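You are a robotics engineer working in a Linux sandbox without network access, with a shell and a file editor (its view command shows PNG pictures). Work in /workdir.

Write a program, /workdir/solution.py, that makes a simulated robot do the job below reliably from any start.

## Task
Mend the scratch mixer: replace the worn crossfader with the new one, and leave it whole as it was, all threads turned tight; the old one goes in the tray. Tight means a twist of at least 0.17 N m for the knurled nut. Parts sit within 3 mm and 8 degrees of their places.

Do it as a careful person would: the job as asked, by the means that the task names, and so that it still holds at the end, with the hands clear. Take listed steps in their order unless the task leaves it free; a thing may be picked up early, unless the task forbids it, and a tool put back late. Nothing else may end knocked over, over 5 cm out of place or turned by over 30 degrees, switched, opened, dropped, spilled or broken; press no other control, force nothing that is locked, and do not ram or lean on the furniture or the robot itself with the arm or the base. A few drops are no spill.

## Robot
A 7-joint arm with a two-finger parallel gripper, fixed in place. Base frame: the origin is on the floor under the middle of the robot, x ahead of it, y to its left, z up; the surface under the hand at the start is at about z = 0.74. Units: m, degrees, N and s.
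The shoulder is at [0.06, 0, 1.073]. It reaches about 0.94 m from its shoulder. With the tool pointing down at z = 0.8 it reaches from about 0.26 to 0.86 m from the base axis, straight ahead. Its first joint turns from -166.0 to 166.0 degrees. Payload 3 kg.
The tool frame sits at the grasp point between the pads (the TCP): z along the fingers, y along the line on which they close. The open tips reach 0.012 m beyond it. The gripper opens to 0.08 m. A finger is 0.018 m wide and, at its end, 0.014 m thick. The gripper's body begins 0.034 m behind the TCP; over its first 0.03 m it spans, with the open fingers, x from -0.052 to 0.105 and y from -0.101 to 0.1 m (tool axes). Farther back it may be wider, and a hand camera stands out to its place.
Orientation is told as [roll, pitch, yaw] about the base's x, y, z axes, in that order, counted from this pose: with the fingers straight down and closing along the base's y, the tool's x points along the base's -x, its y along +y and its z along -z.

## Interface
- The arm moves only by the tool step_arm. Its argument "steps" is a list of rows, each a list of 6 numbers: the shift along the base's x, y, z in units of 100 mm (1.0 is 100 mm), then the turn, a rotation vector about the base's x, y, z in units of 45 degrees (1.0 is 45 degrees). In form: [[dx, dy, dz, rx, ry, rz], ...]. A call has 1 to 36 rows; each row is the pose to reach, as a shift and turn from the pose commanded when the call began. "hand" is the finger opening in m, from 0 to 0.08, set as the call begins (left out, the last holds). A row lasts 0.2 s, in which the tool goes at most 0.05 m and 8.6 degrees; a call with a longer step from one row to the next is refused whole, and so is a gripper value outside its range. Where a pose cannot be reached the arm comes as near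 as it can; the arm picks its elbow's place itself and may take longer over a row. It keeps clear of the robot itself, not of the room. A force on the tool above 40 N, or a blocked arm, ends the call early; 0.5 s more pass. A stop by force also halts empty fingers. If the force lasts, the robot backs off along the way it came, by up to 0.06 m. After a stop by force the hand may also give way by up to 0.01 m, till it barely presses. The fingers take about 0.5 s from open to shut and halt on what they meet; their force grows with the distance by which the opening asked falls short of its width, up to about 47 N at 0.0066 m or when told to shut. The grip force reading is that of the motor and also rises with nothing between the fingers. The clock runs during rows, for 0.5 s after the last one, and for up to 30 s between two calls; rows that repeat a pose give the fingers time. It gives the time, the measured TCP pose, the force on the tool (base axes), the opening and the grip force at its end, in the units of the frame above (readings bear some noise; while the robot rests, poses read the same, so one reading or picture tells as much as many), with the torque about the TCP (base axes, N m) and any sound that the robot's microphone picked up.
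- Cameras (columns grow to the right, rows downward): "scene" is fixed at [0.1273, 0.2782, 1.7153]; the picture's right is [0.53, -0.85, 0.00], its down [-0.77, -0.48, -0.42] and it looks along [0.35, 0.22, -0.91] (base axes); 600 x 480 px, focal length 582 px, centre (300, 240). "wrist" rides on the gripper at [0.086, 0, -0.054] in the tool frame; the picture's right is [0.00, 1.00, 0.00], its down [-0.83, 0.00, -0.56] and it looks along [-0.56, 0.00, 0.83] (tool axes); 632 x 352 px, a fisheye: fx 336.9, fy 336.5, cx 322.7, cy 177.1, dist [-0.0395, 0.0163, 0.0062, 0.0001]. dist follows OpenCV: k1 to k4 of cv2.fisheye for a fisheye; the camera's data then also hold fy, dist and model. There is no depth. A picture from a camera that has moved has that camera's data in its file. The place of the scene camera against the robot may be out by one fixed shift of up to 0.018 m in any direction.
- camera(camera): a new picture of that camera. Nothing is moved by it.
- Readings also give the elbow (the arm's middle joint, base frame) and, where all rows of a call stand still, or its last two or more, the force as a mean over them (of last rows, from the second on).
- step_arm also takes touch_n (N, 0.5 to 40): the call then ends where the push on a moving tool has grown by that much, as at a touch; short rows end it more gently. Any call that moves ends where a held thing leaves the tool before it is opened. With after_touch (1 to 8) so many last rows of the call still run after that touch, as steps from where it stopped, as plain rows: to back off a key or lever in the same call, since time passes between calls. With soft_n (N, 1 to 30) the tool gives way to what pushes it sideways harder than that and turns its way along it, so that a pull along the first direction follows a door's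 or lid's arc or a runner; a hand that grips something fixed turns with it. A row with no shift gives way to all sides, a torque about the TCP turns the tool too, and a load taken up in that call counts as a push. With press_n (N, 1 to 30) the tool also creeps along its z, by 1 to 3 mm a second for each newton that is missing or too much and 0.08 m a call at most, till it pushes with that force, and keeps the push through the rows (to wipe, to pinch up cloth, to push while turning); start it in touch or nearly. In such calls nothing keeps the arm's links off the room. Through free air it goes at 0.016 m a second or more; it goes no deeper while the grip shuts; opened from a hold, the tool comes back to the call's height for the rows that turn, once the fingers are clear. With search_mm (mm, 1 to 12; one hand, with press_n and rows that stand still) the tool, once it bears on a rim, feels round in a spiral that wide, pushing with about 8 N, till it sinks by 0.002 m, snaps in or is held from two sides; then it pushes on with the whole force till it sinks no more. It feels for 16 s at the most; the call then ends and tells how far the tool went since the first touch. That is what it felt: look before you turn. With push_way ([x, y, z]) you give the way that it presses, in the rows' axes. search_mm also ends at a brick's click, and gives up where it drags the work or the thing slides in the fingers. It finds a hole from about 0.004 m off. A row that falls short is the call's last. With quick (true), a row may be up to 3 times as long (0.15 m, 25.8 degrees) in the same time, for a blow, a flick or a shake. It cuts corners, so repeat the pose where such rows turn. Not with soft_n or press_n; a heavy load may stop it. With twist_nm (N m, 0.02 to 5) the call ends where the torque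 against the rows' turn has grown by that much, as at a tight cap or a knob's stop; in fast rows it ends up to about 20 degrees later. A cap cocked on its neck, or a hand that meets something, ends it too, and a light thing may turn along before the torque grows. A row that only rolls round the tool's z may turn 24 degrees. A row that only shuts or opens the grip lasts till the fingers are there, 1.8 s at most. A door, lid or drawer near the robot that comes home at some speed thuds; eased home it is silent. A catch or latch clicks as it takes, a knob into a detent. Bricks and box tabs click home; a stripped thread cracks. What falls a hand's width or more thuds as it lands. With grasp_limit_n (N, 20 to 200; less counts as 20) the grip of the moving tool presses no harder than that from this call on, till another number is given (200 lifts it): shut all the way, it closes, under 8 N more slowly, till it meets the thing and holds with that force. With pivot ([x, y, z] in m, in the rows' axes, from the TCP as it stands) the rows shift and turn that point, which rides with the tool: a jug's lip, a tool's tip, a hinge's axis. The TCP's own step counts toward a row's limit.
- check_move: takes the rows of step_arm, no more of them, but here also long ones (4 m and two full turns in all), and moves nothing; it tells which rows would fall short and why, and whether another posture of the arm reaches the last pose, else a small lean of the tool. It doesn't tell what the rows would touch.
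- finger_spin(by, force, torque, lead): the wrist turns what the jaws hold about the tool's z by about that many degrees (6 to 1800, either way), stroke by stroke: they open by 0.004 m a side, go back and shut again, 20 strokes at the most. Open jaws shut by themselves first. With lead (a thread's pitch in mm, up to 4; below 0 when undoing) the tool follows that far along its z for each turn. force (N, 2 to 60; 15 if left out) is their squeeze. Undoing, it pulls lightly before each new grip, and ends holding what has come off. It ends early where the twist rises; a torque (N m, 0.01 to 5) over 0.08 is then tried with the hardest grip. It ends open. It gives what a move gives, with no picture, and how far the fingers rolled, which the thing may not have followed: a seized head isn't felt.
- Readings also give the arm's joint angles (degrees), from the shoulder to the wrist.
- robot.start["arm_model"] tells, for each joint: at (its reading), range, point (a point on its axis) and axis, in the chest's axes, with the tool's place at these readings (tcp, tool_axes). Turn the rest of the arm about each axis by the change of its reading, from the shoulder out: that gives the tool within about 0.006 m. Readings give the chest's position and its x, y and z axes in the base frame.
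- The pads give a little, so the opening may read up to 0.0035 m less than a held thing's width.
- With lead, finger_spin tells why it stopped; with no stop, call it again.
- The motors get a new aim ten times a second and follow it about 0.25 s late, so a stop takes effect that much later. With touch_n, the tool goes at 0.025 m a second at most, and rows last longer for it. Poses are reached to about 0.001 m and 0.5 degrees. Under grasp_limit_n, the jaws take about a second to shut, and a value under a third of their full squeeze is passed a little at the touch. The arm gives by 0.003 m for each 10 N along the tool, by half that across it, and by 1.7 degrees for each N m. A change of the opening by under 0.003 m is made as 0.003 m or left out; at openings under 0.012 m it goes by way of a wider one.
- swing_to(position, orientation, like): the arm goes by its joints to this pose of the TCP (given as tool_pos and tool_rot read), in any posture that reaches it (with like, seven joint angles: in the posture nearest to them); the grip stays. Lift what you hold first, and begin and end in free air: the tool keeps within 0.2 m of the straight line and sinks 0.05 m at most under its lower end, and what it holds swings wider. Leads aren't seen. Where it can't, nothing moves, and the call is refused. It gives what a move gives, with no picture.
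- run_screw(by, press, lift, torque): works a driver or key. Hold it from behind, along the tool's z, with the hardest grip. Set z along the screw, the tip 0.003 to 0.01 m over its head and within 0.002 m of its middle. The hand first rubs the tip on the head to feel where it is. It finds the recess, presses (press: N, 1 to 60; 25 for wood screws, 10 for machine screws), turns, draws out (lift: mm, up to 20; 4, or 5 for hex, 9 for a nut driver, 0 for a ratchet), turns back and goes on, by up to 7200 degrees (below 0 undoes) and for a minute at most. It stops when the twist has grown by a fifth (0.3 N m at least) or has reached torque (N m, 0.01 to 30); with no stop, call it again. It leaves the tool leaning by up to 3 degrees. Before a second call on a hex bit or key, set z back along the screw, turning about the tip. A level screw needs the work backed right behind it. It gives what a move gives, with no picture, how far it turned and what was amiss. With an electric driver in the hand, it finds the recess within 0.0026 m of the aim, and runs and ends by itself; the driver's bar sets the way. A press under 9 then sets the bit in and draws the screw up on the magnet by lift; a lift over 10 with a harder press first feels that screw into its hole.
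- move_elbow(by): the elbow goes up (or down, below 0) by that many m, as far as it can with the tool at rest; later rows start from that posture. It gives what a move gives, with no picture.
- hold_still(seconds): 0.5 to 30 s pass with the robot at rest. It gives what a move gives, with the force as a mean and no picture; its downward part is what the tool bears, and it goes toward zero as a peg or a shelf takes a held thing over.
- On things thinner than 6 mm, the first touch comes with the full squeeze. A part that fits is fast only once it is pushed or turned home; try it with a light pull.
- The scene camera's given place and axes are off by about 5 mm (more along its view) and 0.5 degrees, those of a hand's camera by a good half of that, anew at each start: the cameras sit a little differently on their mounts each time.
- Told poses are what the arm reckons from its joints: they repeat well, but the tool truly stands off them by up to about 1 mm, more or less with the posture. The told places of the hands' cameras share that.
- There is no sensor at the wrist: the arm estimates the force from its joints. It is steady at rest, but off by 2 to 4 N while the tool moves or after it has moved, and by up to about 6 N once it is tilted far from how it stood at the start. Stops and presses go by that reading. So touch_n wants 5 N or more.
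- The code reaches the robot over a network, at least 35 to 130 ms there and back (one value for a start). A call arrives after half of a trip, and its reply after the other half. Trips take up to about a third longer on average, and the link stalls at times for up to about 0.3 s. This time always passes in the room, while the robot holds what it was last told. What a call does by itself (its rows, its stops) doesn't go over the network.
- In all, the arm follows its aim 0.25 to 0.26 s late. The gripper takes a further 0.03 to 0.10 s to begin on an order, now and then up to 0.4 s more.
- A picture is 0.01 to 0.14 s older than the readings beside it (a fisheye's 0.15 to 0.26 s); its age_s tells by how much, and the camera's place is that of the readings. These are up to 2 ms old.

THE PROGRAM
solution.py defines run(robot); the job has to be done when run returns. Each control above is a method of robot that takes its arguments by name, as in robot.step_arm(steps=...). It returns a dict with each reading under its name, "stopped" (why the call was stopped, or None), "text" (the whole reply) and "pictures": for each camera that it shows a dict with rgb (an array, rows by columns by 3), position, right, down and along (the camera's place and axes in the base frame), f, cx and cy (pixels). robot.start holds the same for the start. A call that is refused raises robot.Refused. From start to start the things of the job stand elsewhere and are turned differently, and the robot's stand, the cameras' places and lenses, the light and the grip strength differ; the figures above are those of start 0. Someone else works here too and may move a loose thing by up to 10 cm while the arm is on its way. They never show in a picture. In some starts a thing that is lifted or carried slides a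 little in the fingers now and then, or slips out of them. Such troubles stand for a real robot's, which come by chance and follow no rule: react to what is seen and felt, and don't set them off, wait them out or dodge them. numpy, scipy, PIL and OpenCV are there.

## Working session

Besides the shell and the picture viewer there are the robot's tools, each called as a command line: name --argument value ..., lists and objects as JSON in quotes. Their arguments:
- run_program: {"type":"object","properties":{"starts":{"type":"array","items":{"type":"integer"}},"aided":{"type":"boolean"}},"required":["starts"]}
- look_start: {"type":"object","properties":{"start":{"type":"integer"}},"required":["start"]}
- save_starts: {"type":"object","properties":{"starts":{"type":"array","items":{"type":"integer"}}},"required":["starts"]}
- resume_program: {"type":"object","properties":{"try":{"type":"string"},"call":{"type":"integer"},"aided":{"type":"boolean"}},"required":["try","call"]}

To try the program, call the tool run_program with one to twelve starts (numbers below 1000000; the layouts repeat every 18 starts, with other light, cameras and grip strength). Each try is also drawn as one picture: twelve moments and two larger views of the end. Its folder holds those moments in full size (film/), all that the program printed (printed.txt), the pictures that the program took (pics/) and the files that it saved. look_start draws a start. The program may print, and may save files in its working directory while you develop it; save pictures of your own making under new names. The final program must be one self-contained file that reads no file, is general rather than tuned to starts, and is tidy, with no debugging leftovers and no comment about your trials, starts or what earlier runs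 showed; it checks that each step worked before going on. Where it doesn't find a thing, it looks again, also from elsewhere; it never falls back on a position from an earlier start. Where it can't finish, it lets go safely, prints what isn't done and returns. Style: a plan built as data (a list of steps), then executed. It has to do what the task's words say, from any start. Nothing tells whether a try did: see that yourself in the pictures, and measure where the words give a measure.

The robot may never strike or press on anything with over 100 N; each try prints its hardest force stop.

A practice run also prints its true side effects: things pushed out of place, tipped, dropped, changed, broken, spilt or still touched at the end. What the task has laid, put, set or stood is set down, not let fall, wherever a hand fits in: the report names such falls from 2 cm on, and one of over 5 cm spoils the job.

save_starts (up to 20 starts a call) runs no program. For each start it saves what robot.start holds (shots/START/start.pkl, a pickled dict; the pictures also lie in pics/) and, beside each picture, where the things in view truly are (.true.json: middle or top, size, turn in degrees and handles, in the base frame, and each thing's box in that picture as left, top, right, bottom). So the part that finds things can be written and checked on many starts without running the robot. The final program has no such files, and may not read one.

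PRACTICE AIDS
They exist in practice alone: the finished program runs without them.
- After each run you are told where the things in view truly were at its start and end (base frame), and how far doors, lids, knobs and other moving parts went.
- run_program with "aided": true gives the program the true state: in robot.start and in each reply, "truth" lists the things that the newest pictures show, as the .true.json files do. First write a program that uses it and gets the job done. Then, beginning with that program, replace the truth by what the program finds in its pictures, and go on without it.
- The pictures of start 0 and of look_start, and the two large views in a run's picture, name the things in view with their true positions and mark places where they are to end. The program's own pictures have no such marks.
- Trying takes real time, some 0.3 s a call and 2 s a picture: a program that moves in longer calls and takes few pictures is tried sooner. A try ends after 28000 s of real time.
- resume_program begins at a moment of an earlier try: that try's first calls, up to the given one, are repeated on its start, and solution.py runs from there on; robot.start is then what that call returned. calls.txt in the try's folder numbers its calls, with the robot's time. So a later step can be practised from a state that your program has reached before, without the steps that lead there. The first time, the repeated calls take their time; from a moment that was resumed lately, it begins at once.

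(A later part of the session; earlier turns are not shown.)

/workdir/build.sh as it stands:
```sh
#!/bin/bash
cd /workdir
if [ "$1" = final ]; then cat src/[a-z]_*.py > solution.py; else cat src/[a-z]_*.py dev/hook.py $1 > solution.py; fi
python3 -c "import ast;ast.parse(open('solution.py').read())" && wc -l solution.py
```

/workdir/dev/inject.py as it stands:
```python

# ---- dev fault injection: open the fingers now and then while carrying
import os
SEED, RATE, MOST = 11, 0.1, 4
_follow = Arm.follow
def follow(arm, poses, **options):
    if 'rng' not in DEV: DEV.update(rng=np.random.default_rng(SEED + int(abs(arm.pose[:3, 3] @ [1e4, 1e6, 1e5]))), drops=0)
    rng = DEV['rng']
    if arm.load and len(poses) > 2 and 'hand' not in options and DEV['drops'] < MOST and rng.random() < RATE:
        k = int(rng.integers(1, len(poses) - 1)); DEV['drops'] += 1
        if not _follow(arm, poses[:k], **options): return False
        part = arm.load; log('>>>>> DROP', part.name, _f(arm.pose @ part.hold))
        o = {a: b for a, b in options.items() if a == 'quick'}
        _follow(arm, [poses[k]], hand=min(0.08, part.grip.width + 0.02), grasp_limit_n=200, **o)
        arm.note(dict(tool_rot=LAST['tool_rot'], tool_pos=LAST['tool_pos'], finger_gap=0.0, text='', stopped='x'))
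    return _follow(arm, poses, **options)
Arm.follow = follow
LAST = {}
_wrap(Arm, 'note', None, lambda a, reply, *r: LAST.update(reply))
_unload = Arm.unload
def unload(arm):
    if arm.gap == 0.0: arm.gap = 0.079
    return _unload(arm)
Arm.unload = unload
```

resume_program --try "053_start94" --call 107

```text
start 94: the program ran to its end; ended at 250 s after 34 calls; force stops 0; side effects: none; picture: runs/058_start94/film.png
truly, at the start (base frame, m): scratch mixer middle [0.534, 0.285, 0.781], turned -87.0 degrees; fader cover middle [0.458, 0.281, 0.804], turned -87.0 degrees; fader cap middle [0.458, 0.281, 0.824], turned -87.0 degrees; new crossfader middle [0.489, 0.091, 0.751], turned 64.0 degrees; knurled nut middle [0.455, 0.332, 0.82], turned -87.0 degrees; knurled nut middle [0.461, 0.23, 0.82], turned -87.0 degrees; worn crossfader middle [0.458, 0.281, 0.805], turned -87.0 degrees; scrap tray top [0.641, 0.503, 0.744], turned -62.0 degrees; scratch mixer channel two fader middle [0.565, 0.247, 0.801], slid to 0.036 (shut 0.0, open 0.045); scratch mixer channel one fader middle [0.561, 0.327, 0.801], slid to 0.036 (shut 0.0, open 0.045); scratch mixer channel two gain knob middle [0.619, 0.226, 0.803], turned to 0.0 degrees (shut -140.0, open 140.0); scratch mixer channel one gain knob middle [0.612, 0.354, 0.803], turned to 0.0 degrees (shut -140.0, open 140.0); spare part holder middle [0.585, 0.11, 0.747], turned -90.0 degrees; speaker driver middle [0.535, -0.11, 0.748], turned -90.0 degrees
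truly, at the end (base frame, m): scratch mixer middle [0.532, 0.284, 0.781], turned -87.0 degrees; fader cover middle [0.457, 0.279, 0.804], turned -87.0 degrees; fader cap middle [0.551, 0.0, 0.749], turned -45.0 degrees; new crossfader middle [0.489, 0.091, 0.751], turned 64.0 degrees; knurled nut middle [0.454, 0.33, 0.82], turned -87.0 degrees; knurled nut middle [0.651, 0.06, 0.748], turned 83.0 degrees; worn crossfader middle [0.457, 0.279, 0.805], turned -87.0 degrees; scrap tray top [0.641, 0.503, 0.744], turned -62.0 degrees; spare part holder middle [0.585, 0.11, 0.747], turned -90.0 degrees; scratch mixer channel two gain knob middle [0.618, 0.225, 0.803], turned to -0.0 degrees (shut -140.0, open 140.0); grille cap middle [0.63, -0.11, 0.75], turned -90.0 degrees; scratch mixer channel two fader middle [0.564, 0.246, 0.801], slid to 0.036 (shut 0.0, open 0.045); ear pad middle [0.725, -0.115, 0.749], turned -90.0 degrees; speaker driver middle [0.535, -0.11, 0.748], turned -90.0 degrees; scratch mixer channel one fader middle [0.56, 0.326, 0.801], slid to 0.036 (shut 0.0, open 0.045); felt ring middle [0.535, -0.19, 0.749], turned -90.0 degrees
truly, parts that move: scratch mixer channel two fader slides from 0 (shut) to 45 (open) mm: 36 at the start, 36 to 36 on the way, 36 at the end; scratch mixer channel one fader slides from 0 (shut) to 45 (open) mm: 36 at the start, 36 to 36 on the way, 36 at the end; scratch mixer channel two gain knob turns from -140 (shut) to 140 (open) degrees: 0 at the start, 0 to 0 on the way, -0 at the end; scratch mixer channel one gain knob turns from -140 (shut) to 140 (open) degrees: 0 at the start, 0 to 0 on the way, -0 at the end
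undo the right nut: the right nut is not rightly between the fingers
undo the right nut True
```

```bash
cd /workdir; cp -r src old/src_058; ./build.sh dev/inject.py
```

```text
1833 solution.py
```

run_program --starts '[99,100,101,102,103,104,105,106,107]'

```text
start 99: the program ran to its end; ended at 789 s after 430 calls; force stops 0; side effects: none; picture: runs/059_start99/film.png
truly, at the start (base frame, m): scratch mixer middle [0.623, 0.301, 0.781], turned -110.0 degrees; fader cover middle [0.551, 0.327, 0.804], turned -110.0 degrees; fader cap middle [0.551, 0.327, 0.824], turned -110.0 degrees; new crossfader middle [0.737, 0.008, 0.751], turned -70.0 degrees; knurled nut middle [0.569, 0.375, 0.82], turned -110.0 degrees; knurled nut middle [0.534, 0.279, 0.82], turned -110.0 degrees; worn crossfader middle [0.551, 0.327, 0.805], turned -110.0 degrees; scrap tray top [0.663, 0.53, 0.744], turned -97.0 degrees; scratch mixer channel two fader middle [0.637, 0.253, 0.801], slid to 0.036 (shut 0.0, open 0.045); scratch mixer channel one fader middle [0.664, 0.329, 0.801], slid to 0.036 (shut 0.0, open 0.045); scratch mixer channel two gain knob middle [0.678, 0.213, 0.803], turned to 0.0 degrees (shut -140.0, open 140.0); scratch mixer channel one gain knob middle [0.722, 0.333, 0.803], turned to 0.0 degrees (shut -140.0, open 140.0); spare part holder middle [0.635, 0.11, 0.747], turned -90.0 degrees; tray middle [0.663, 0.53, 0.752], turned -97.0 degrees
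truly, at the end (base frame, m): scratch mixer middle [0.62, 0.303, 0.781], turned -111.0 degrees; fader cover middle [0.549, 0.332, 0.804], turned -111.0 degrees; fader cap middle [0.549, 0.331, 0.823], turned -111.0 degrees; new crossfader middle [0.549, 0.331, 0.805], turned -111.0 degrees; knurled nut middle [0.567, 0.379, 0.82], turned 168.0 degrees; knurled nut middle [0.53, 0.284, 0.82], turned -168.0 degrees; worn crossfader middle [0.646, 0.528, 0.755], turned -132.0 degrees; scrap tray top [0.664, 0.53, 0.744], turned -97.0 degrees; scratch mixer channel two fader middle [0.633, 0.255, 0.801], slid to 0.036 (shut 0.0, open 0.045); scratch mixer channel two gain knob middle [0.673, 0.214, 0.803], turned to -0.0 degrees (shut -140.0, open 140.0)
truly, parts that move: scratch mixer channel two fader slides from 0 (shut) to 45 (open) mm: 36 at the start, 36 to 36 on the way, 36 at the end; scratch mixer channel one fader slides from 0 (shut) to 45 (open) mm: 36 at the start, 36 to 36 on the way, 36 at the end; scratch mixer channel two gain knob turns from -140 (shut) to 140 (open) degrees: 0 at the start, 0 to 0 on the way, -0 at the end; scratch mixer channel one gain knob turns from -140 (shut) to 140 (open) degrees: 0 at the start, 0 to 0 on the way, -0 at the end
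stand the new fader up: the new fader slipped out of the fingers
stand the new fader up: the new fader slipped out of the fingers
stand the new fader up: the new fader slipped out of the fingers
stand the new fader up: the new fader slipped out of the fingers
Done: the new fader is in, the mixer is whole and the worn fader is in the tray.
t=789 calls=430 cpu=69

start 100: the program ran to its end; ended at 817 s after 472 calls; force stops 0; side effects: none; picture: runs/059_start100/film.png
truly, at the start (base frame, m): scratch mixer middle [0.73, -0.121, 0.781], turned -134.0 degrees; fader cover middle [0.674, -0.068, 0.804], turned -134.0 degrees; fader cap middle [0.674, -0.068, 0.824], turned -134.0 degrees; new crossfader middle [0.636, -0.324, 0.751], turned 162.0 degrees; knurled nut middle [0.71, -0.031, 0.82], turned -134.0 degrees; knurled nut middle [0.639, -0.105, 0.82], turned -134.0 degrees; worn crossfader middle [0.674, -0.068, 0.805], turned -134.0 degrees; scrap tray top [0.82, 0.048, 0.744], turned -128.0 degrees; scratch mixer channel two fader middle [0.723, -0.17, 0.801], slid to 0.036 (shut 0.0, open 0.045); spare part holder middle [0.562, -0.194, 0.747], turned -135.0 degrees; scratch mixer channel one fader middle [0.778, -0.112, 0.801], slid to 0.036 (shut 0.0, open 0.045); scratch mixer channel two gain knob middle [0.745, -0.223, 0.803], turned to 0.0 degrees (shut -140.0, open 140.0); scratch mixer channel one gain knob middle [0.833, -0.131, 0.803], turned to 0.0 degrees (shut -140.0, open 140.0); speaker driver middle [0.371, -0.315, 0.748], turned -135.0 degrees; grille cap middle [0.438, -0.382, 0.75], turned -135.0 degrees; tray middle [0.82, 0.048, 0.752], turned -128.0 degrees
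truly, at the end (base frame, m): scratch mixer middle [0.726, -0.118, 0.781], turned -134.0 degrees; fader cover middle [0.671, -0.065, 0.804], turned -134.0 degrees; fader cap middle [0.671, -0.065, 0.823], turned 46.0 degrees; new crossfader middle [0.671, -0.065, 0.805], turned -134.0 degrees; knurled nut middle [0.706, -0.028, 0.82], turned 156.0 degrees; knurled nut middle [0.636, -0.102, 0.82], turned -150.0 degrees; worn crossfader middle [0.799, 0.049, 0.755], turned -90.0 degrees; scrap tray top [0.82, 0.049, 0.744], turned -128.0 degrees; spare part holder middle [0.562, -0.194, 0.747], turned -135.0 degrees; speaker driver middle [0.371, -0.315, 0.748], turned -135.0 degrees
truly, parts that move: scratch mixer channel two fader slides from 0 (shut) to 45 (open) mm: 36 at the start, 36 to 36 on the way, 36 at the end; scratch mixer channel one fader slides from 0 (shut) to 45 (open) mm: 36 at the start, 36 to 36 on the way, 36 at the end; scratch mixer channel two gain knob turns from -140 (shut) to 140 (open) degrees: 0 at the start, 0 to 0 on the way, 0 at the end; scratch mixer channel one gain knob turns from -140 (shut) to 140 (open) degrees: 0 at the start, 0 to 0 on the way, 0 at the end
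pull off the cap: the cap slipped out of the fingers
pull off the cap: the cap slipped out of the fingers
pull off the cap: the cap slipped out of the fingers
stand the new fader up: the new fader slipped out of the fingers
stand the new fader up: the new fader slipped out of the fingers
stand the new fader up: the new fader slipped out of the fingers
Done: the new fader is in, the mixer is whole and the worn fader is in the tray.
t=817 calls=472 cpu=77

start 101: the program ran to its end; ended at 1047 s after 570 calls; force stops 0; side effects: none; picture: runs/059_start101/film.png
truly, at the start (base frame, m): scratch mixer middle [0.594, 0.395, 0.781], turned -97.0 degrees; fader cover middle [0.519, 0.405, 0.804], turned -97.0 degrees; fader cap middle [0.519, 0.405, 0.824], turned -97.0 degrees; new crossfader middle [0.724, 0.216, 0.751], turned 178.0 degrees; knurled nut middle [0.526, 0.456, 0.82], turned -97.0 degrees; knurled nut middle [0.512, 0.355, 0.82], turned -97.0 degrees; worn crossfader middle [0.519, 0.405, 0.805], turned -97.0 degrees; scrap tray top [0.618, 0.605, 0.744], turned -99.0 degrees
truly, at the end (base frame, m): scratch mixer middle [0.587, 0.395, 0.781], turned -95.0 degrees; fader cover middle [0.512, 0.402, 0.804], turned -95.0 degrees; fader cap middle [0.512, 0.402, 0.824], turned -95.0 degrees; new crossfader middle [0.512, 0.402, 0.805], turned -95.0 degrees; knurled nut middle [0.516, 0.453, 0.82], turned 173.0 degrees; knurled nut middle [0.507, 0.351, 0.82], turned -151.0 degrees; worn crossfader middle [0.618, 0.588, 0.764], turned 45.0 degrees; scrap tray top [0.618, 0.606, 0.744], turned -99.0 degrees; scratch mixer channel two fader middle [0.613, 0.353, 0.801], slid to 0.036 (shut 0.0, open 0.045)
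truly, parts that move: scratch mixer channel two fader slides from 0 (shut) to 45 (open) mm: 36 at the start, 36 to 36 on the way, 36 at the end; scratch mixer channel one fader slides from 0 (shut) to 45 (open) mm: 36 at the start, 36 to 36 on the way, 36 at the end; scratch mixer channel two gain knob turns from -140 (shut) to 140 (open) degrees: 0 at the start, 0 to 0 on the way, -0 at the end; scratch mixer channel one gain knob turns from -140 (shut) to 140 (open) degrees: 0 at the start, 0 to 0 on the way, -0 at the end
stand the new fader up: the new fader slipped out of the fingers
stand the new fader up: the new fader slipped out of the fingers
stand the new fader up: the new fader slipped out of the fingers
undo the left nut: the left nut slipped out of the fingers
undo the left nut: the left nut is held fast
Done: the new fader is in, the mixer is whole and the worn fader is in the tray.
t=1047 calls=570 cpu=78

start 102: the program ran to its end; ended at 1206 s after 653 calls; force stops 0; side effects: none; picture: runs/059_start102/film.png
truly, at the start (base frame, m): scratch mixer middle [0.474, 0.456, 0.781], turned -76.0 degrees; fader cover middle [0.4, 0.438, 0.804], turned -76.0 degrees; fader cap middle [0.4, 0.438, 0.824], turned -76.0 degrees; new crossfader middle [0.393, 0.242, 0.751], turned -145.0 degrees; knurled nut middle [0.388, 0.488, 0.82], turned -76.0 degrees; knurled nut middle [0.412, 0.388, 0.82], turned -76.0 degrees; worn crossfader middle [0.4, 0.438, 0.805], turned -76.0 degrees; scrap tray top [0.502, 0.661, 0.744], turned -88.0 degrees; scratch mixer channel two fader middle [0.512, 0.424, 0.801], slid to 0.036 (shut 0.0, open 0.045); scratch mixer channel one fader middle [0.493, 0.501, 0.801], slid to 0.036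 (shut 0.0, open 0.045); spare part holder middle [0.485, 0.26, 0.747], turned -90.0 degrees
truly, at the end (base frame, m): scratch mixer middle [0.472, 0.449, 0.781], turned -74.0 degrees; fader cover middle [0.399, 0.428, 0.804], turned -75.0 degrees; fader cap middle [0.399, 0.429, 0.824], turned 105.0 degrees; new crossfader middle [0.398, 0.429, 0.805], turned -74.0 degrees; knurled nut middle [0.385, 0.478, 0.82], turned -142.0 degrees; knurled nut middle [0.412, 0.38, 0.82], turned -25.0 degrees; worn crossfader middle [0.487, 0.679, 0.755], turned -133.0 degrees; scrap tray top [0.502, 0.662, 0.744], turned -88.0 degrees; scratch mixer channel two fader middle [0.511, 0.419, 0.801], slid to 0.036 (shut 0.0, open 0.045); spare part holder middle [0.485, 0.26, 0.747], turned -90.0 degrees; scratch mixer channel one fader middle [0.489, 0.496, 0.801], slid to 0.036 (shut 0.0, open 0.045); scratch mixer channel two gain knob middle [0.568, 0.41, 0.803], turned to 0.0 degrees (shut -140.0, open 140.0)
truly, parts that move: scratch mixer channel two fader slides from 0 (shut) to 45 (open) mm: 36 at the start, 36 to 36 on the way, 36 at the end; scratch mixer channel one fader slides from 0 (shut) to 45 (open) mm: 36 at the start, 36 to 36 on the way, 36 at the end; scratch mixer channel two gain knob turns from -140 (shut) to 140 (open) degrees: 0 at the start, 0 to 0 on the way, 0 at the end; scratch mixer channel one gain knob turns from -140 (shut) to 140 (open) degrees: 0 at the start, 0 to 0 on the way, 0 at the end
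pull off the cap: the cap slipped out of the fingers
undo the right nut: the right nut slipped out of the fingers
undo the right nut: the right nut slipped out of the fingers
undo the right nut: the right nut slipped out of the fingers
plug in the new fader: the new fader slipped out of the fingers
plug in the new fader: the new fader has slid in the fingers
plug in the new fader: the new fader does not go onto its seat
do the right nut up tight: the right nut slipped out of the fingers
push the cap on: the cap slipped out of the fingers
push the cap on: the cap is no longer where it was
push the cap on: the cap is no longer where it was
push the cap on: the cap slipped out of the fingers
Done: the new fader is in, the mixer is whole and the worn fader is in the tray.
t=1206 calls=653 cpu=101

start 103: the program ran to its end; ended at 908 s after 493 calls; force stops 0; side effects: none; picture: runs/059_start103/film.png
truly, at the start (base frame, m): scratch mixer middle [0.676, 0.358, 0.781], turned -84.0 degrees; fader cover middle [0.6, 0.35, 0.804], turned -84.0 degrees; fader cap middle [0.6, 0.35, 0.824], turned -84.0 degrees; new crossfader middle [0.68, 0.113, 0.751], turned 26.0 degrees; knurled nut middle [0.595, 0.401, 0.82], turned -84.0 degrees; knurled nut middle [0.605, 0.3, 0.82], turned -84.0 degrees; worn crossfader middle [0.6, 0.35, 0.805], turned -84.0 degrees; scrap tray top [0.64, 0.564, 0.744], turned -86.0 degrees; speaker driver middle [0.585, -0.06, 0.748], turned -90.0 degrees; grille cap middle [0.68, -0.06, 0.75], turned -90.0 degrees; felt ring middle [0.585, -0.14, 0.749], turned -90.0 degrees; spare part holder middle [0.756, 0.146, 0.747], turned -122.0 degrees; scratch mixer channel two fader middle [0.709, 0.321, 0.801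], slid to 0.036 (shut 0.0, open 0.045); ear pad middle [0.775, -0.065, 0.749], turned -90.0 degrees; scratch mixer channel two gain knob middle [0.764, 0.303, 0.803], turned to 0.0 degrees (shut -140.0, open 140.0); ear cup middle [0.705, -0.191, 0.753], turned -90.0 degrees
truly, at the end (base frame, m): scratch mixer middle [0.672, 0.356, 0.781], turned -84.0 degrees; fader cover middle [0.597, 0.349, 0.804], turned -84.0 degrees; fader cap middle [0.597, 0.348, 0.824], turned -84.0 degrees; new crossfader middle [0.597, 0.349, 0.805], turned -84.0 degrees; knurled nut middle [0.592, 0.399, 0.82], turned -136.0 degrees; knurled nut middle [0.602, 0.298, 0.82], turned -83.0 degrees; worn crossfader middle [0.657, 0.538, 0.755], turned -136.0 degrees; scrap tray top [0.64, 0.564, 0.744], turned -86.0 degrees
truly, parts that move: scratch mixer channel two fader slides from 0 (shut) to 45 (open) mm: 36 at the start, 36 to 36 on the way, 36 at the end; scratch mixer channel two gain knob turns from -140 (shut) to 140 (open) degrees: 0 at the start, 0 to 0 on the way, -0 at the end; scratch mixer channel one fader slides from 0 (shut) to 45 (open) mm: 36 at the start, 36 to 36 on the way, 36 at the end; scratch mixer channel one gain knob turns from -140 (shut) to 140 (open) degrees: 0 at the start, 0 to 0 on the way, -0 at the end
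pull off the cap: the cap slipped out of the fingers
pull off the cap: the cap slipped out of the fingers
pull off the cap: the cap slipped out of the fingers
pull off the cap: the cap does not come to rest where it is meant to
pull off the cap: the cap does not come to rest where it is meant to
pull off the cap: the cap slipped out of the fingers
Done: the new fader is in, the mixer is whole and the worn fader is in the tray.
t=908 calls=493 cpu=111

start 104: the program ran to its end; ended at 838 s after 517 calls; force stops 0; side effects: none; picture: runs/059_start104/film.png
truly, at the start (base frame, m): scratch mixer middle [0.631, 0.406, 0.781], turned -82.0 degrees; fader cover middle [0.556, 0.396, 0.804], turned -82.0 degrees; fader cap middle [0.556, 0.396, 0.824], turned -82.0 degrees; new crossfader middle [0.635, 0.124, 0.751], turned 91.0 degrees; knurled nut middle [0.549, 0.446, 0.82], turned -82.0 degrees; knurled nut middle [0.563, 0.345, 0.82], turned -82.0 degrees; worn crossfader middle [0.556, 0.396, 0.805], turned -82.0 degrees; scrap tray top [0.548, 0.631, 0.744], turned -94.0 degrees; spare part holder middle [0.585, 0.21, 0.747], turned -90.0 degrees; scratch mixer channel two fader middle [0.666, 0.371, 0.801], slid to 0.036 (shut 0.0, open 0.045); scratch mixer channel one fader middle [0.655, 0.45, 0.801], slid to 0.036 (shut 0.0, open 0.045); scratch mixer channel two gain knob middle [0.721, 0.354, 0.803], turned to 0.0 degrees (shut -140.0, open 140.0); scratch mixer channel one gain knob middle [0.703, 0.481, 0.803], turned to 0.0 degrees (shut -140.0, open 140.0); speaker driver middle [0.535, -0.01, 0.748], turned -90.0 degrees
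truly, at the end (base frame, m): scratch mixer middle [0.631, 0.406, 0.781], turned -82.0 degrees; fader cover middle [0.655, 0.102, 0.749], turned -165.0 degrees; fader cap middle [0.475, 0.241, 0.749], turned -15.0 degrees; new crossfader middle [0.555, 0.395, 0.805], turned 98.0 degrees; knurled nut middle [0.676, 0.182, 0.748], turned -128.0 degrees; knurled nut middle [0.476, 0.162, 0.748], turned -62.0 degrees; worn crossfader middle [0.532, 0.628, 0.755], turned -133.0 degrees; scrap tray top [0.548, 0.631, 0.744], turned -94.0 degrees; grille cap middle [0.63, -0.01, 0.75], turned -90.0 degrees; spare part holder middle [0.585, 0.21, 0.747], turned -90.0 degrees; ear pad middle [0.725, -0.015, 0.749], turned -90.0 degrees; speaker driver middle [0.535, -0.01, 0.748], turned -90.0 degrees; felt ring middle [0.535, -0.09, 0.749], turned -90.0 degrees; ear cup middle [0.655, -0.141, 0.753], turned -90.0 degrees; scratch mixer channel two gain knob middle [0.721, 0.354, 0.803], turned to -0.0 degrees (shut -140.0, open 140.0); scratch mixer channel two fader middle [0.665, 0.371, 0.801], slid to 0.036 (shut 0.0, open 0.045)
truly, parts that move: scratch mixer channel two fader slides from 0 (shut) to 45 (open) mm: 36 at the start, 36 to 36 on the way, 36 at the end; scratch mixer channel one fader slides from 0 (shut) to 45 (open) mm: 36 at the start, 36 to 36 on the way, 36 at the end; scratch mixer channel two gain knob turns from -140 (shut) to 140 (open) degrees: 0 at the start, 0 to 0 on the way, -0 at the end; scratch mixer channel one gain knob turns from -140 (shut) to 140 (open) degrees: 0 at the start, 0 to 0 on the way, -0 at the end
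stand the new fader up: the new fader slipped out of the fingers
stand the new fader up: the new fader slipped out of the fingers
put the cover back: the cover slipped out of the fingers
put the cover back: the cover is not to be found
put the cover back: the cover is not to be found
put the cover back: the cover has slid in the fingers
put the cover back: the cover is not rightly between the fingers
put the cover back: the cover does not go onto its seat
put the cover back: the cover does not go onto its seat
put the cover back: the cover does not go onto its seat
put the cover back: the cover does not go onto its seat
put the cover back: the cover does not go onto its seat
put the cover back: the cover does not go onto its seat
put the cover back: the cover does not go onto its seat
put the cover back: the cover does not go onto its seat
put the cover back: the cover does not go onto its seat
Not done: put the cover back; do the left nut up tight; do the right nut up tight; push the cap on; take the hand away
t=838 calls=517 cpu=121

start 105: the program ran to its end; ended at 809 s after 446 calls; force stops 0; side effects: none; picture: runs/059_start105/film.png
truly, at the start (base frame, m): scratch mixer middle [0.613, 0.358, 0.781], turned -102.0 degrees; fader cover middle [0.538, 0.374, 0.804], turned -102.0 degrees; fader cap middle [0.538, 0.374, 0.824], turned -102.0 degrees; new crossfader middle [0.619, 0.056, 0.751], turned -115.0 degrees; knurled nut middle [0.549, 0.424, 0.82], turned -102.0 degrees; knurled nut middle [0.527, 0.325, 0.82], turned -102.0 degrees; worn crossfader middle [0.538, 0.374, 0.805], turned -102.0 degrees; scrap tray top [0.671, 0.56, 0.744], turned -93.0 degrees; scratch mixer channel two fader middle [0.633, 0.313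, 0.801], slid to 0.036 (shut 0.0, open 0.045); scratch mixer channel two gain knob middle [0.679, 0.278, 0.803], turned to 0.0 degrees (shut -140.0, open 140.0); scratch mixer channel one fader middle [0.65, 0.391, 0.801], slid to 0.036 (shut 0.0, open 0.045); spare part holder middle [0.635, 0.16, 0.747], turned -90.0 degrees; scratch mixer channel one gain knob middle [0.706, 0.403, 0.803], turned to 0.0 degrees (shut -140.0, open 140.0); speaker driver middle [0.585, -0.06, 0.748], turned -90.0 degrees; grille cap middle [0.68, -0.06, 0.75], turned -90.0 degrees
truly, at the end (base frame, m): scratch mixer middle [0.611, 0.357, 0.781], turned -102.0 degrees; fader cover middle [0.537, 0.374, 0.804], turned -103.0 degrees; fader cap middle [0.536, 0.374, 0.823], turned -103.0 degrees; new crossfader middle [0.537, 0.374, 0.805], turned -102.0 degrees; knurled nut middle [0.548, 0.424, 0.82], turned -178.0 degrees; knurled nut middle [0.526, 0.324, 0.82], turned -138.0 degrees; worn crossfader middle [0.677, 0.56, 0.755], turned -134.0 degrees; scrap tray top [0.671, 0.56, 0.744], turned -93.0 degrees; scratch mixer channel two fader middle [0.631, 0.312, 0.801], slid to 0.036 (shut 0.0, open 0.045)
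truly, parts that move: scratch mixer channel two fader slides from 0 (shut) to 45 (open) mm: 36 at the start, 36 to 36 on the way, 36 at the end; scratch mixer channel two gain knob turns from -140 (shut) to 140 (open) degrees: 0 at the start, 0 to 0 on the way, -0 at the end; scratch mixer channel one fader slides from 0 (shut) to 45 (open) mm: 36 at the start, 36 to 36 on the way, 36 at the end; scratch mixer channel one gain knob turns from -140 (shut) to 140 (open) degrees: 0 at the start, 0 to 0 on the way, -0 at the end
stand the new fader up: the new fader slipped out of the fingers
stand the new fader up: the new fader slipped out of the fingers
stand the new fader up: the new fader slipped out of the fingers
put the worn fader in the tray: the worn fader slipped out of the fingers
Done: the new fader is in, the mixer is whole and the worn fader is in the tray.
t=809 calls=446 cpu=71

start 106: the program ran to its end; ended at 788 s after 430 calls; force stops 0; side effects: none; picture: runs/059_start106/film.png
truly, at the start (base frame, m): scratch mixer middle [0.531, 0.298, 0.781], turned -89.0 degrees; fader cover middle [0.455, 0.298, 0.804], turned -89.0 degrees; fader cap middle [0.455, 0.298, 0.824], turned -89.0 degrees; new crossfader middle [0.49, 0.023, 0.751], turned 180.0 degrees; knurled nut middle [0.455, 0.348, 0.82], turned -89.0 degrees; knurled nut middle [0.456, 0.247, 0.82], turned -89.0 degrees; worn crossfader middle [0.455, 0.298, 0.805], turned -89.0 degrees; scrap tray top [0.48, 0.522, 0.744], turned -90.0 degrees; scratch mixer channel two fader middle [0.561, 0.259, 0.801], slid to 0.036 (shut 0.0, open 0.045); scratch mixer channel one fader middle [0.56, 0.339, 0.801], slid to 0.036 (shut 0.0, open 0.045); scratch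 mixer channel two gain knob middle [0.614, 0.235, 0.803], turned to 0.0 degrees (shut -140.0, open 140.0); scratch mixer channel one gain knob middle [0.612, 0.363, 0.803], turned to 0.0 degrees (shut -140.0, open 140.0); spare part holder middle [0.585, 0.11, 0.747], turned -90.0 degrees; tray middle [0.48, 0.522, 0.752], turned -90.0 degrees
truly, at the end (base frame, m): scratch mixer middle [0.529, 0.296, 0.781], turned -89.0 degrees; fader cover middle [0.454, 0.294, 0.804], turned -89.0 degrees; fader cap middle [0.453, 0.295, 0.824], turned -89.0 degrees; new crossfader middle [0.453, 0.295, 0.805], turned -89.0 degrees; knurled nut middle [0.452, 0.345, 0.82], turned -154.0 degrees; knurled nut middle [0.454, 0.243, 0.82], turned -139.0 degrees; worn crossfader middle [0.473, 0.511, 0.759], turned -47.0 degrees; scrap tray top [0.48, 0.522, 0.744], turned -90.0 degrees; scratch mixer channel two fader middle [0.56, 0.257, 0.801], slid to 0.036 (shut 0.0, open 0.045); scratch mixer channel one fader middle [0.558, 0.337, 0.801], slid to 0.036 (shut 0.0, open 0.045); scratch mixer channel two gain knob middle [0.613, 0.234, 0.803], turned to 0.0 degrees (shut -140.0, open 140.0); scratch mixer channel one gain knob middle [0.61, 0.362, 0.803], turned to 0.0 degrees (shut -140.0, open 140.0); spare part holder middle [0.585, 0.11, 0.747], turned -90.0 degrees
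truly, parts that move: scratch mixer channel two fader slides from 0 (shut) to 45 (open) mm: 36 at the start, 36 to 36 on the way, 36 at the end; scratch mixer channel one fader slides from 0 (shut) to 45 (open) mm: 36 at the start, 36 to 36 on the way, 36 at the end; scratch mixer channel two gain knob turns from -140 (shut) to 140 (open) degrees: 0 at the start, 0 to 0 on the way, 0 at the end; scratch mixer channel one gain knob turns from -140 (shut) to 140 (open) degrees: 0 at the start, 0 to 0 on the way, 0 at the end
pull off the cap: the cap slipped out of the fingers
pull off the cap: the cap slipped out of the fingers
undo the right nut: the right nut slipped out of the fingers
put the worn fader in the tray: the worn fader slipped out of the fingers
Done: the new fader is in, the mixer is whole and the worn fader is in the tray.
t=788 calls=430 cpu=66

start 107: the program ran to its end; ended at 846 s after 434 calls; force stops 0; side effects: none; picture: runs/059_start107/film.png
truly, at the start (base frame, m): scratch mixer middle [0.491, 0.415, 0.781], turned -101.0 degrees; fader cover middle [0.416, 0.429, 0.804], turned -101.0 degrees; fader cap middle [0.416, 0.429, 0.824], turned -101.0 degrees; new crossfader middle [0.602, 0.229, 0.751], turned 63.0 degrees; knurled nut middle [0.426, 0.479, 0.82], turned -101.0 degrees; knurled nut middle [0.407, 0.379, 0.82], turned -101.0 degrees; worn crossfader middle [0.416, 0.429, 0.805], turned -101.0 degrees; scrap tray top [0.483, 0.625, 0.744], turned -102.0 degrees; spare part holder middle [0.535, 0.21, 0.747], turned -90.0 degrees; scratch mixer channel two fader middle [0.513, 0.371, 0.801], slid to 0.036 (shut 0.0, open 0.045); scratch mixer channel two gain knob middle [0.56, 0.337,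 0.803], turned to 0.0 degrees (shut -140.0, open 140.0); speaker driver middle [0.485, -0.01, 0.748], turned -90.0 degrees; grille cap middle [0.58, -0.01, 0.75], turned -90.0 degrees; felt ring middle [0.485, -0.09, 0.749], turned -90.0 degrees; scratch mixer channel one fader middle [0.527, 0.449, 0.801], slid to 0.036 (shut 0.0, open 0.045)
truly, at the end (base frame, m): scratch mixer middle [0.49, 0.413, 0.781], turned -99.0 degrees; fader cover middle [0.415, 0.424, 0.804], turned -99.0 degrees; fader cap middle [0.415, 0.424, 0.823], turned -99.0 degrees; new crossfader middle [0.415, 0.424, 0.805], turned -99.0 degrees; knurled nut middle [0.422, 0.475, 0.82], turned 180.0 degrees; knurled nut middle [0.407, 0.374, 0.82], turned -126.0 degrees; worn crossfader middle [0.463, 0.597, 0.755], turned -58.0 degrees; scrap tray top [0.483, 0.625, 0.744], turned -102.0 degrees; scratch mixer channel two fader middle [0.513, 0.369, 0.801], slid to 0.036 (shut 0.0, open 0.045); scratch mixer channel two gain knob middle [0.561, 0.337, 0.803], turned to -0.0 degrees (shut -140.0, open 140.0); scratch mixer channel one fader middle [0.525, 0.448, 0.801], slid to 0.036 (shut 0.0, open 0.045); spare part holder middle [0.535, 0.21, 0.747], turned -90.0 degrees
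truly, parts that move: scratch mixer channel two fader slides from 0 (shut) to 45 (open) mm: 36 at the start, 36 to 36 on the way, 36 at the end; scratch mixer channel two gain knob turns from -140 (shut) to 140 (open) degrees: 0 at the start, 0 to 0 on the way, -0 at the end; scratch mixer channel one fader slides from 0 (shut) to 45 (open) mm: 36 at the start, 36 to 36 on the way, 36 at the end; scratch mixer channel one gain knob turns from -140 (shut) to 140 (open) degrees: 0 at the start, 0 to 0 on the way, -0 at the end
untwist 20 [80.9, -10.2, -76.7, 117.9, -11.1, 64.8, -131.7]
undo the right nut: the right nut slipped out of the fingers
stand the new fader up: the new fader slipped out of the fingers
stand the new fader up: the new fader slipped out of the fingers
stand the new fader up: the new fader slipped out of the fingers
Done: the new fader is in, the mixer is whole and the worn fader is in the tray.
t=846 calls=434 cpu=61
```

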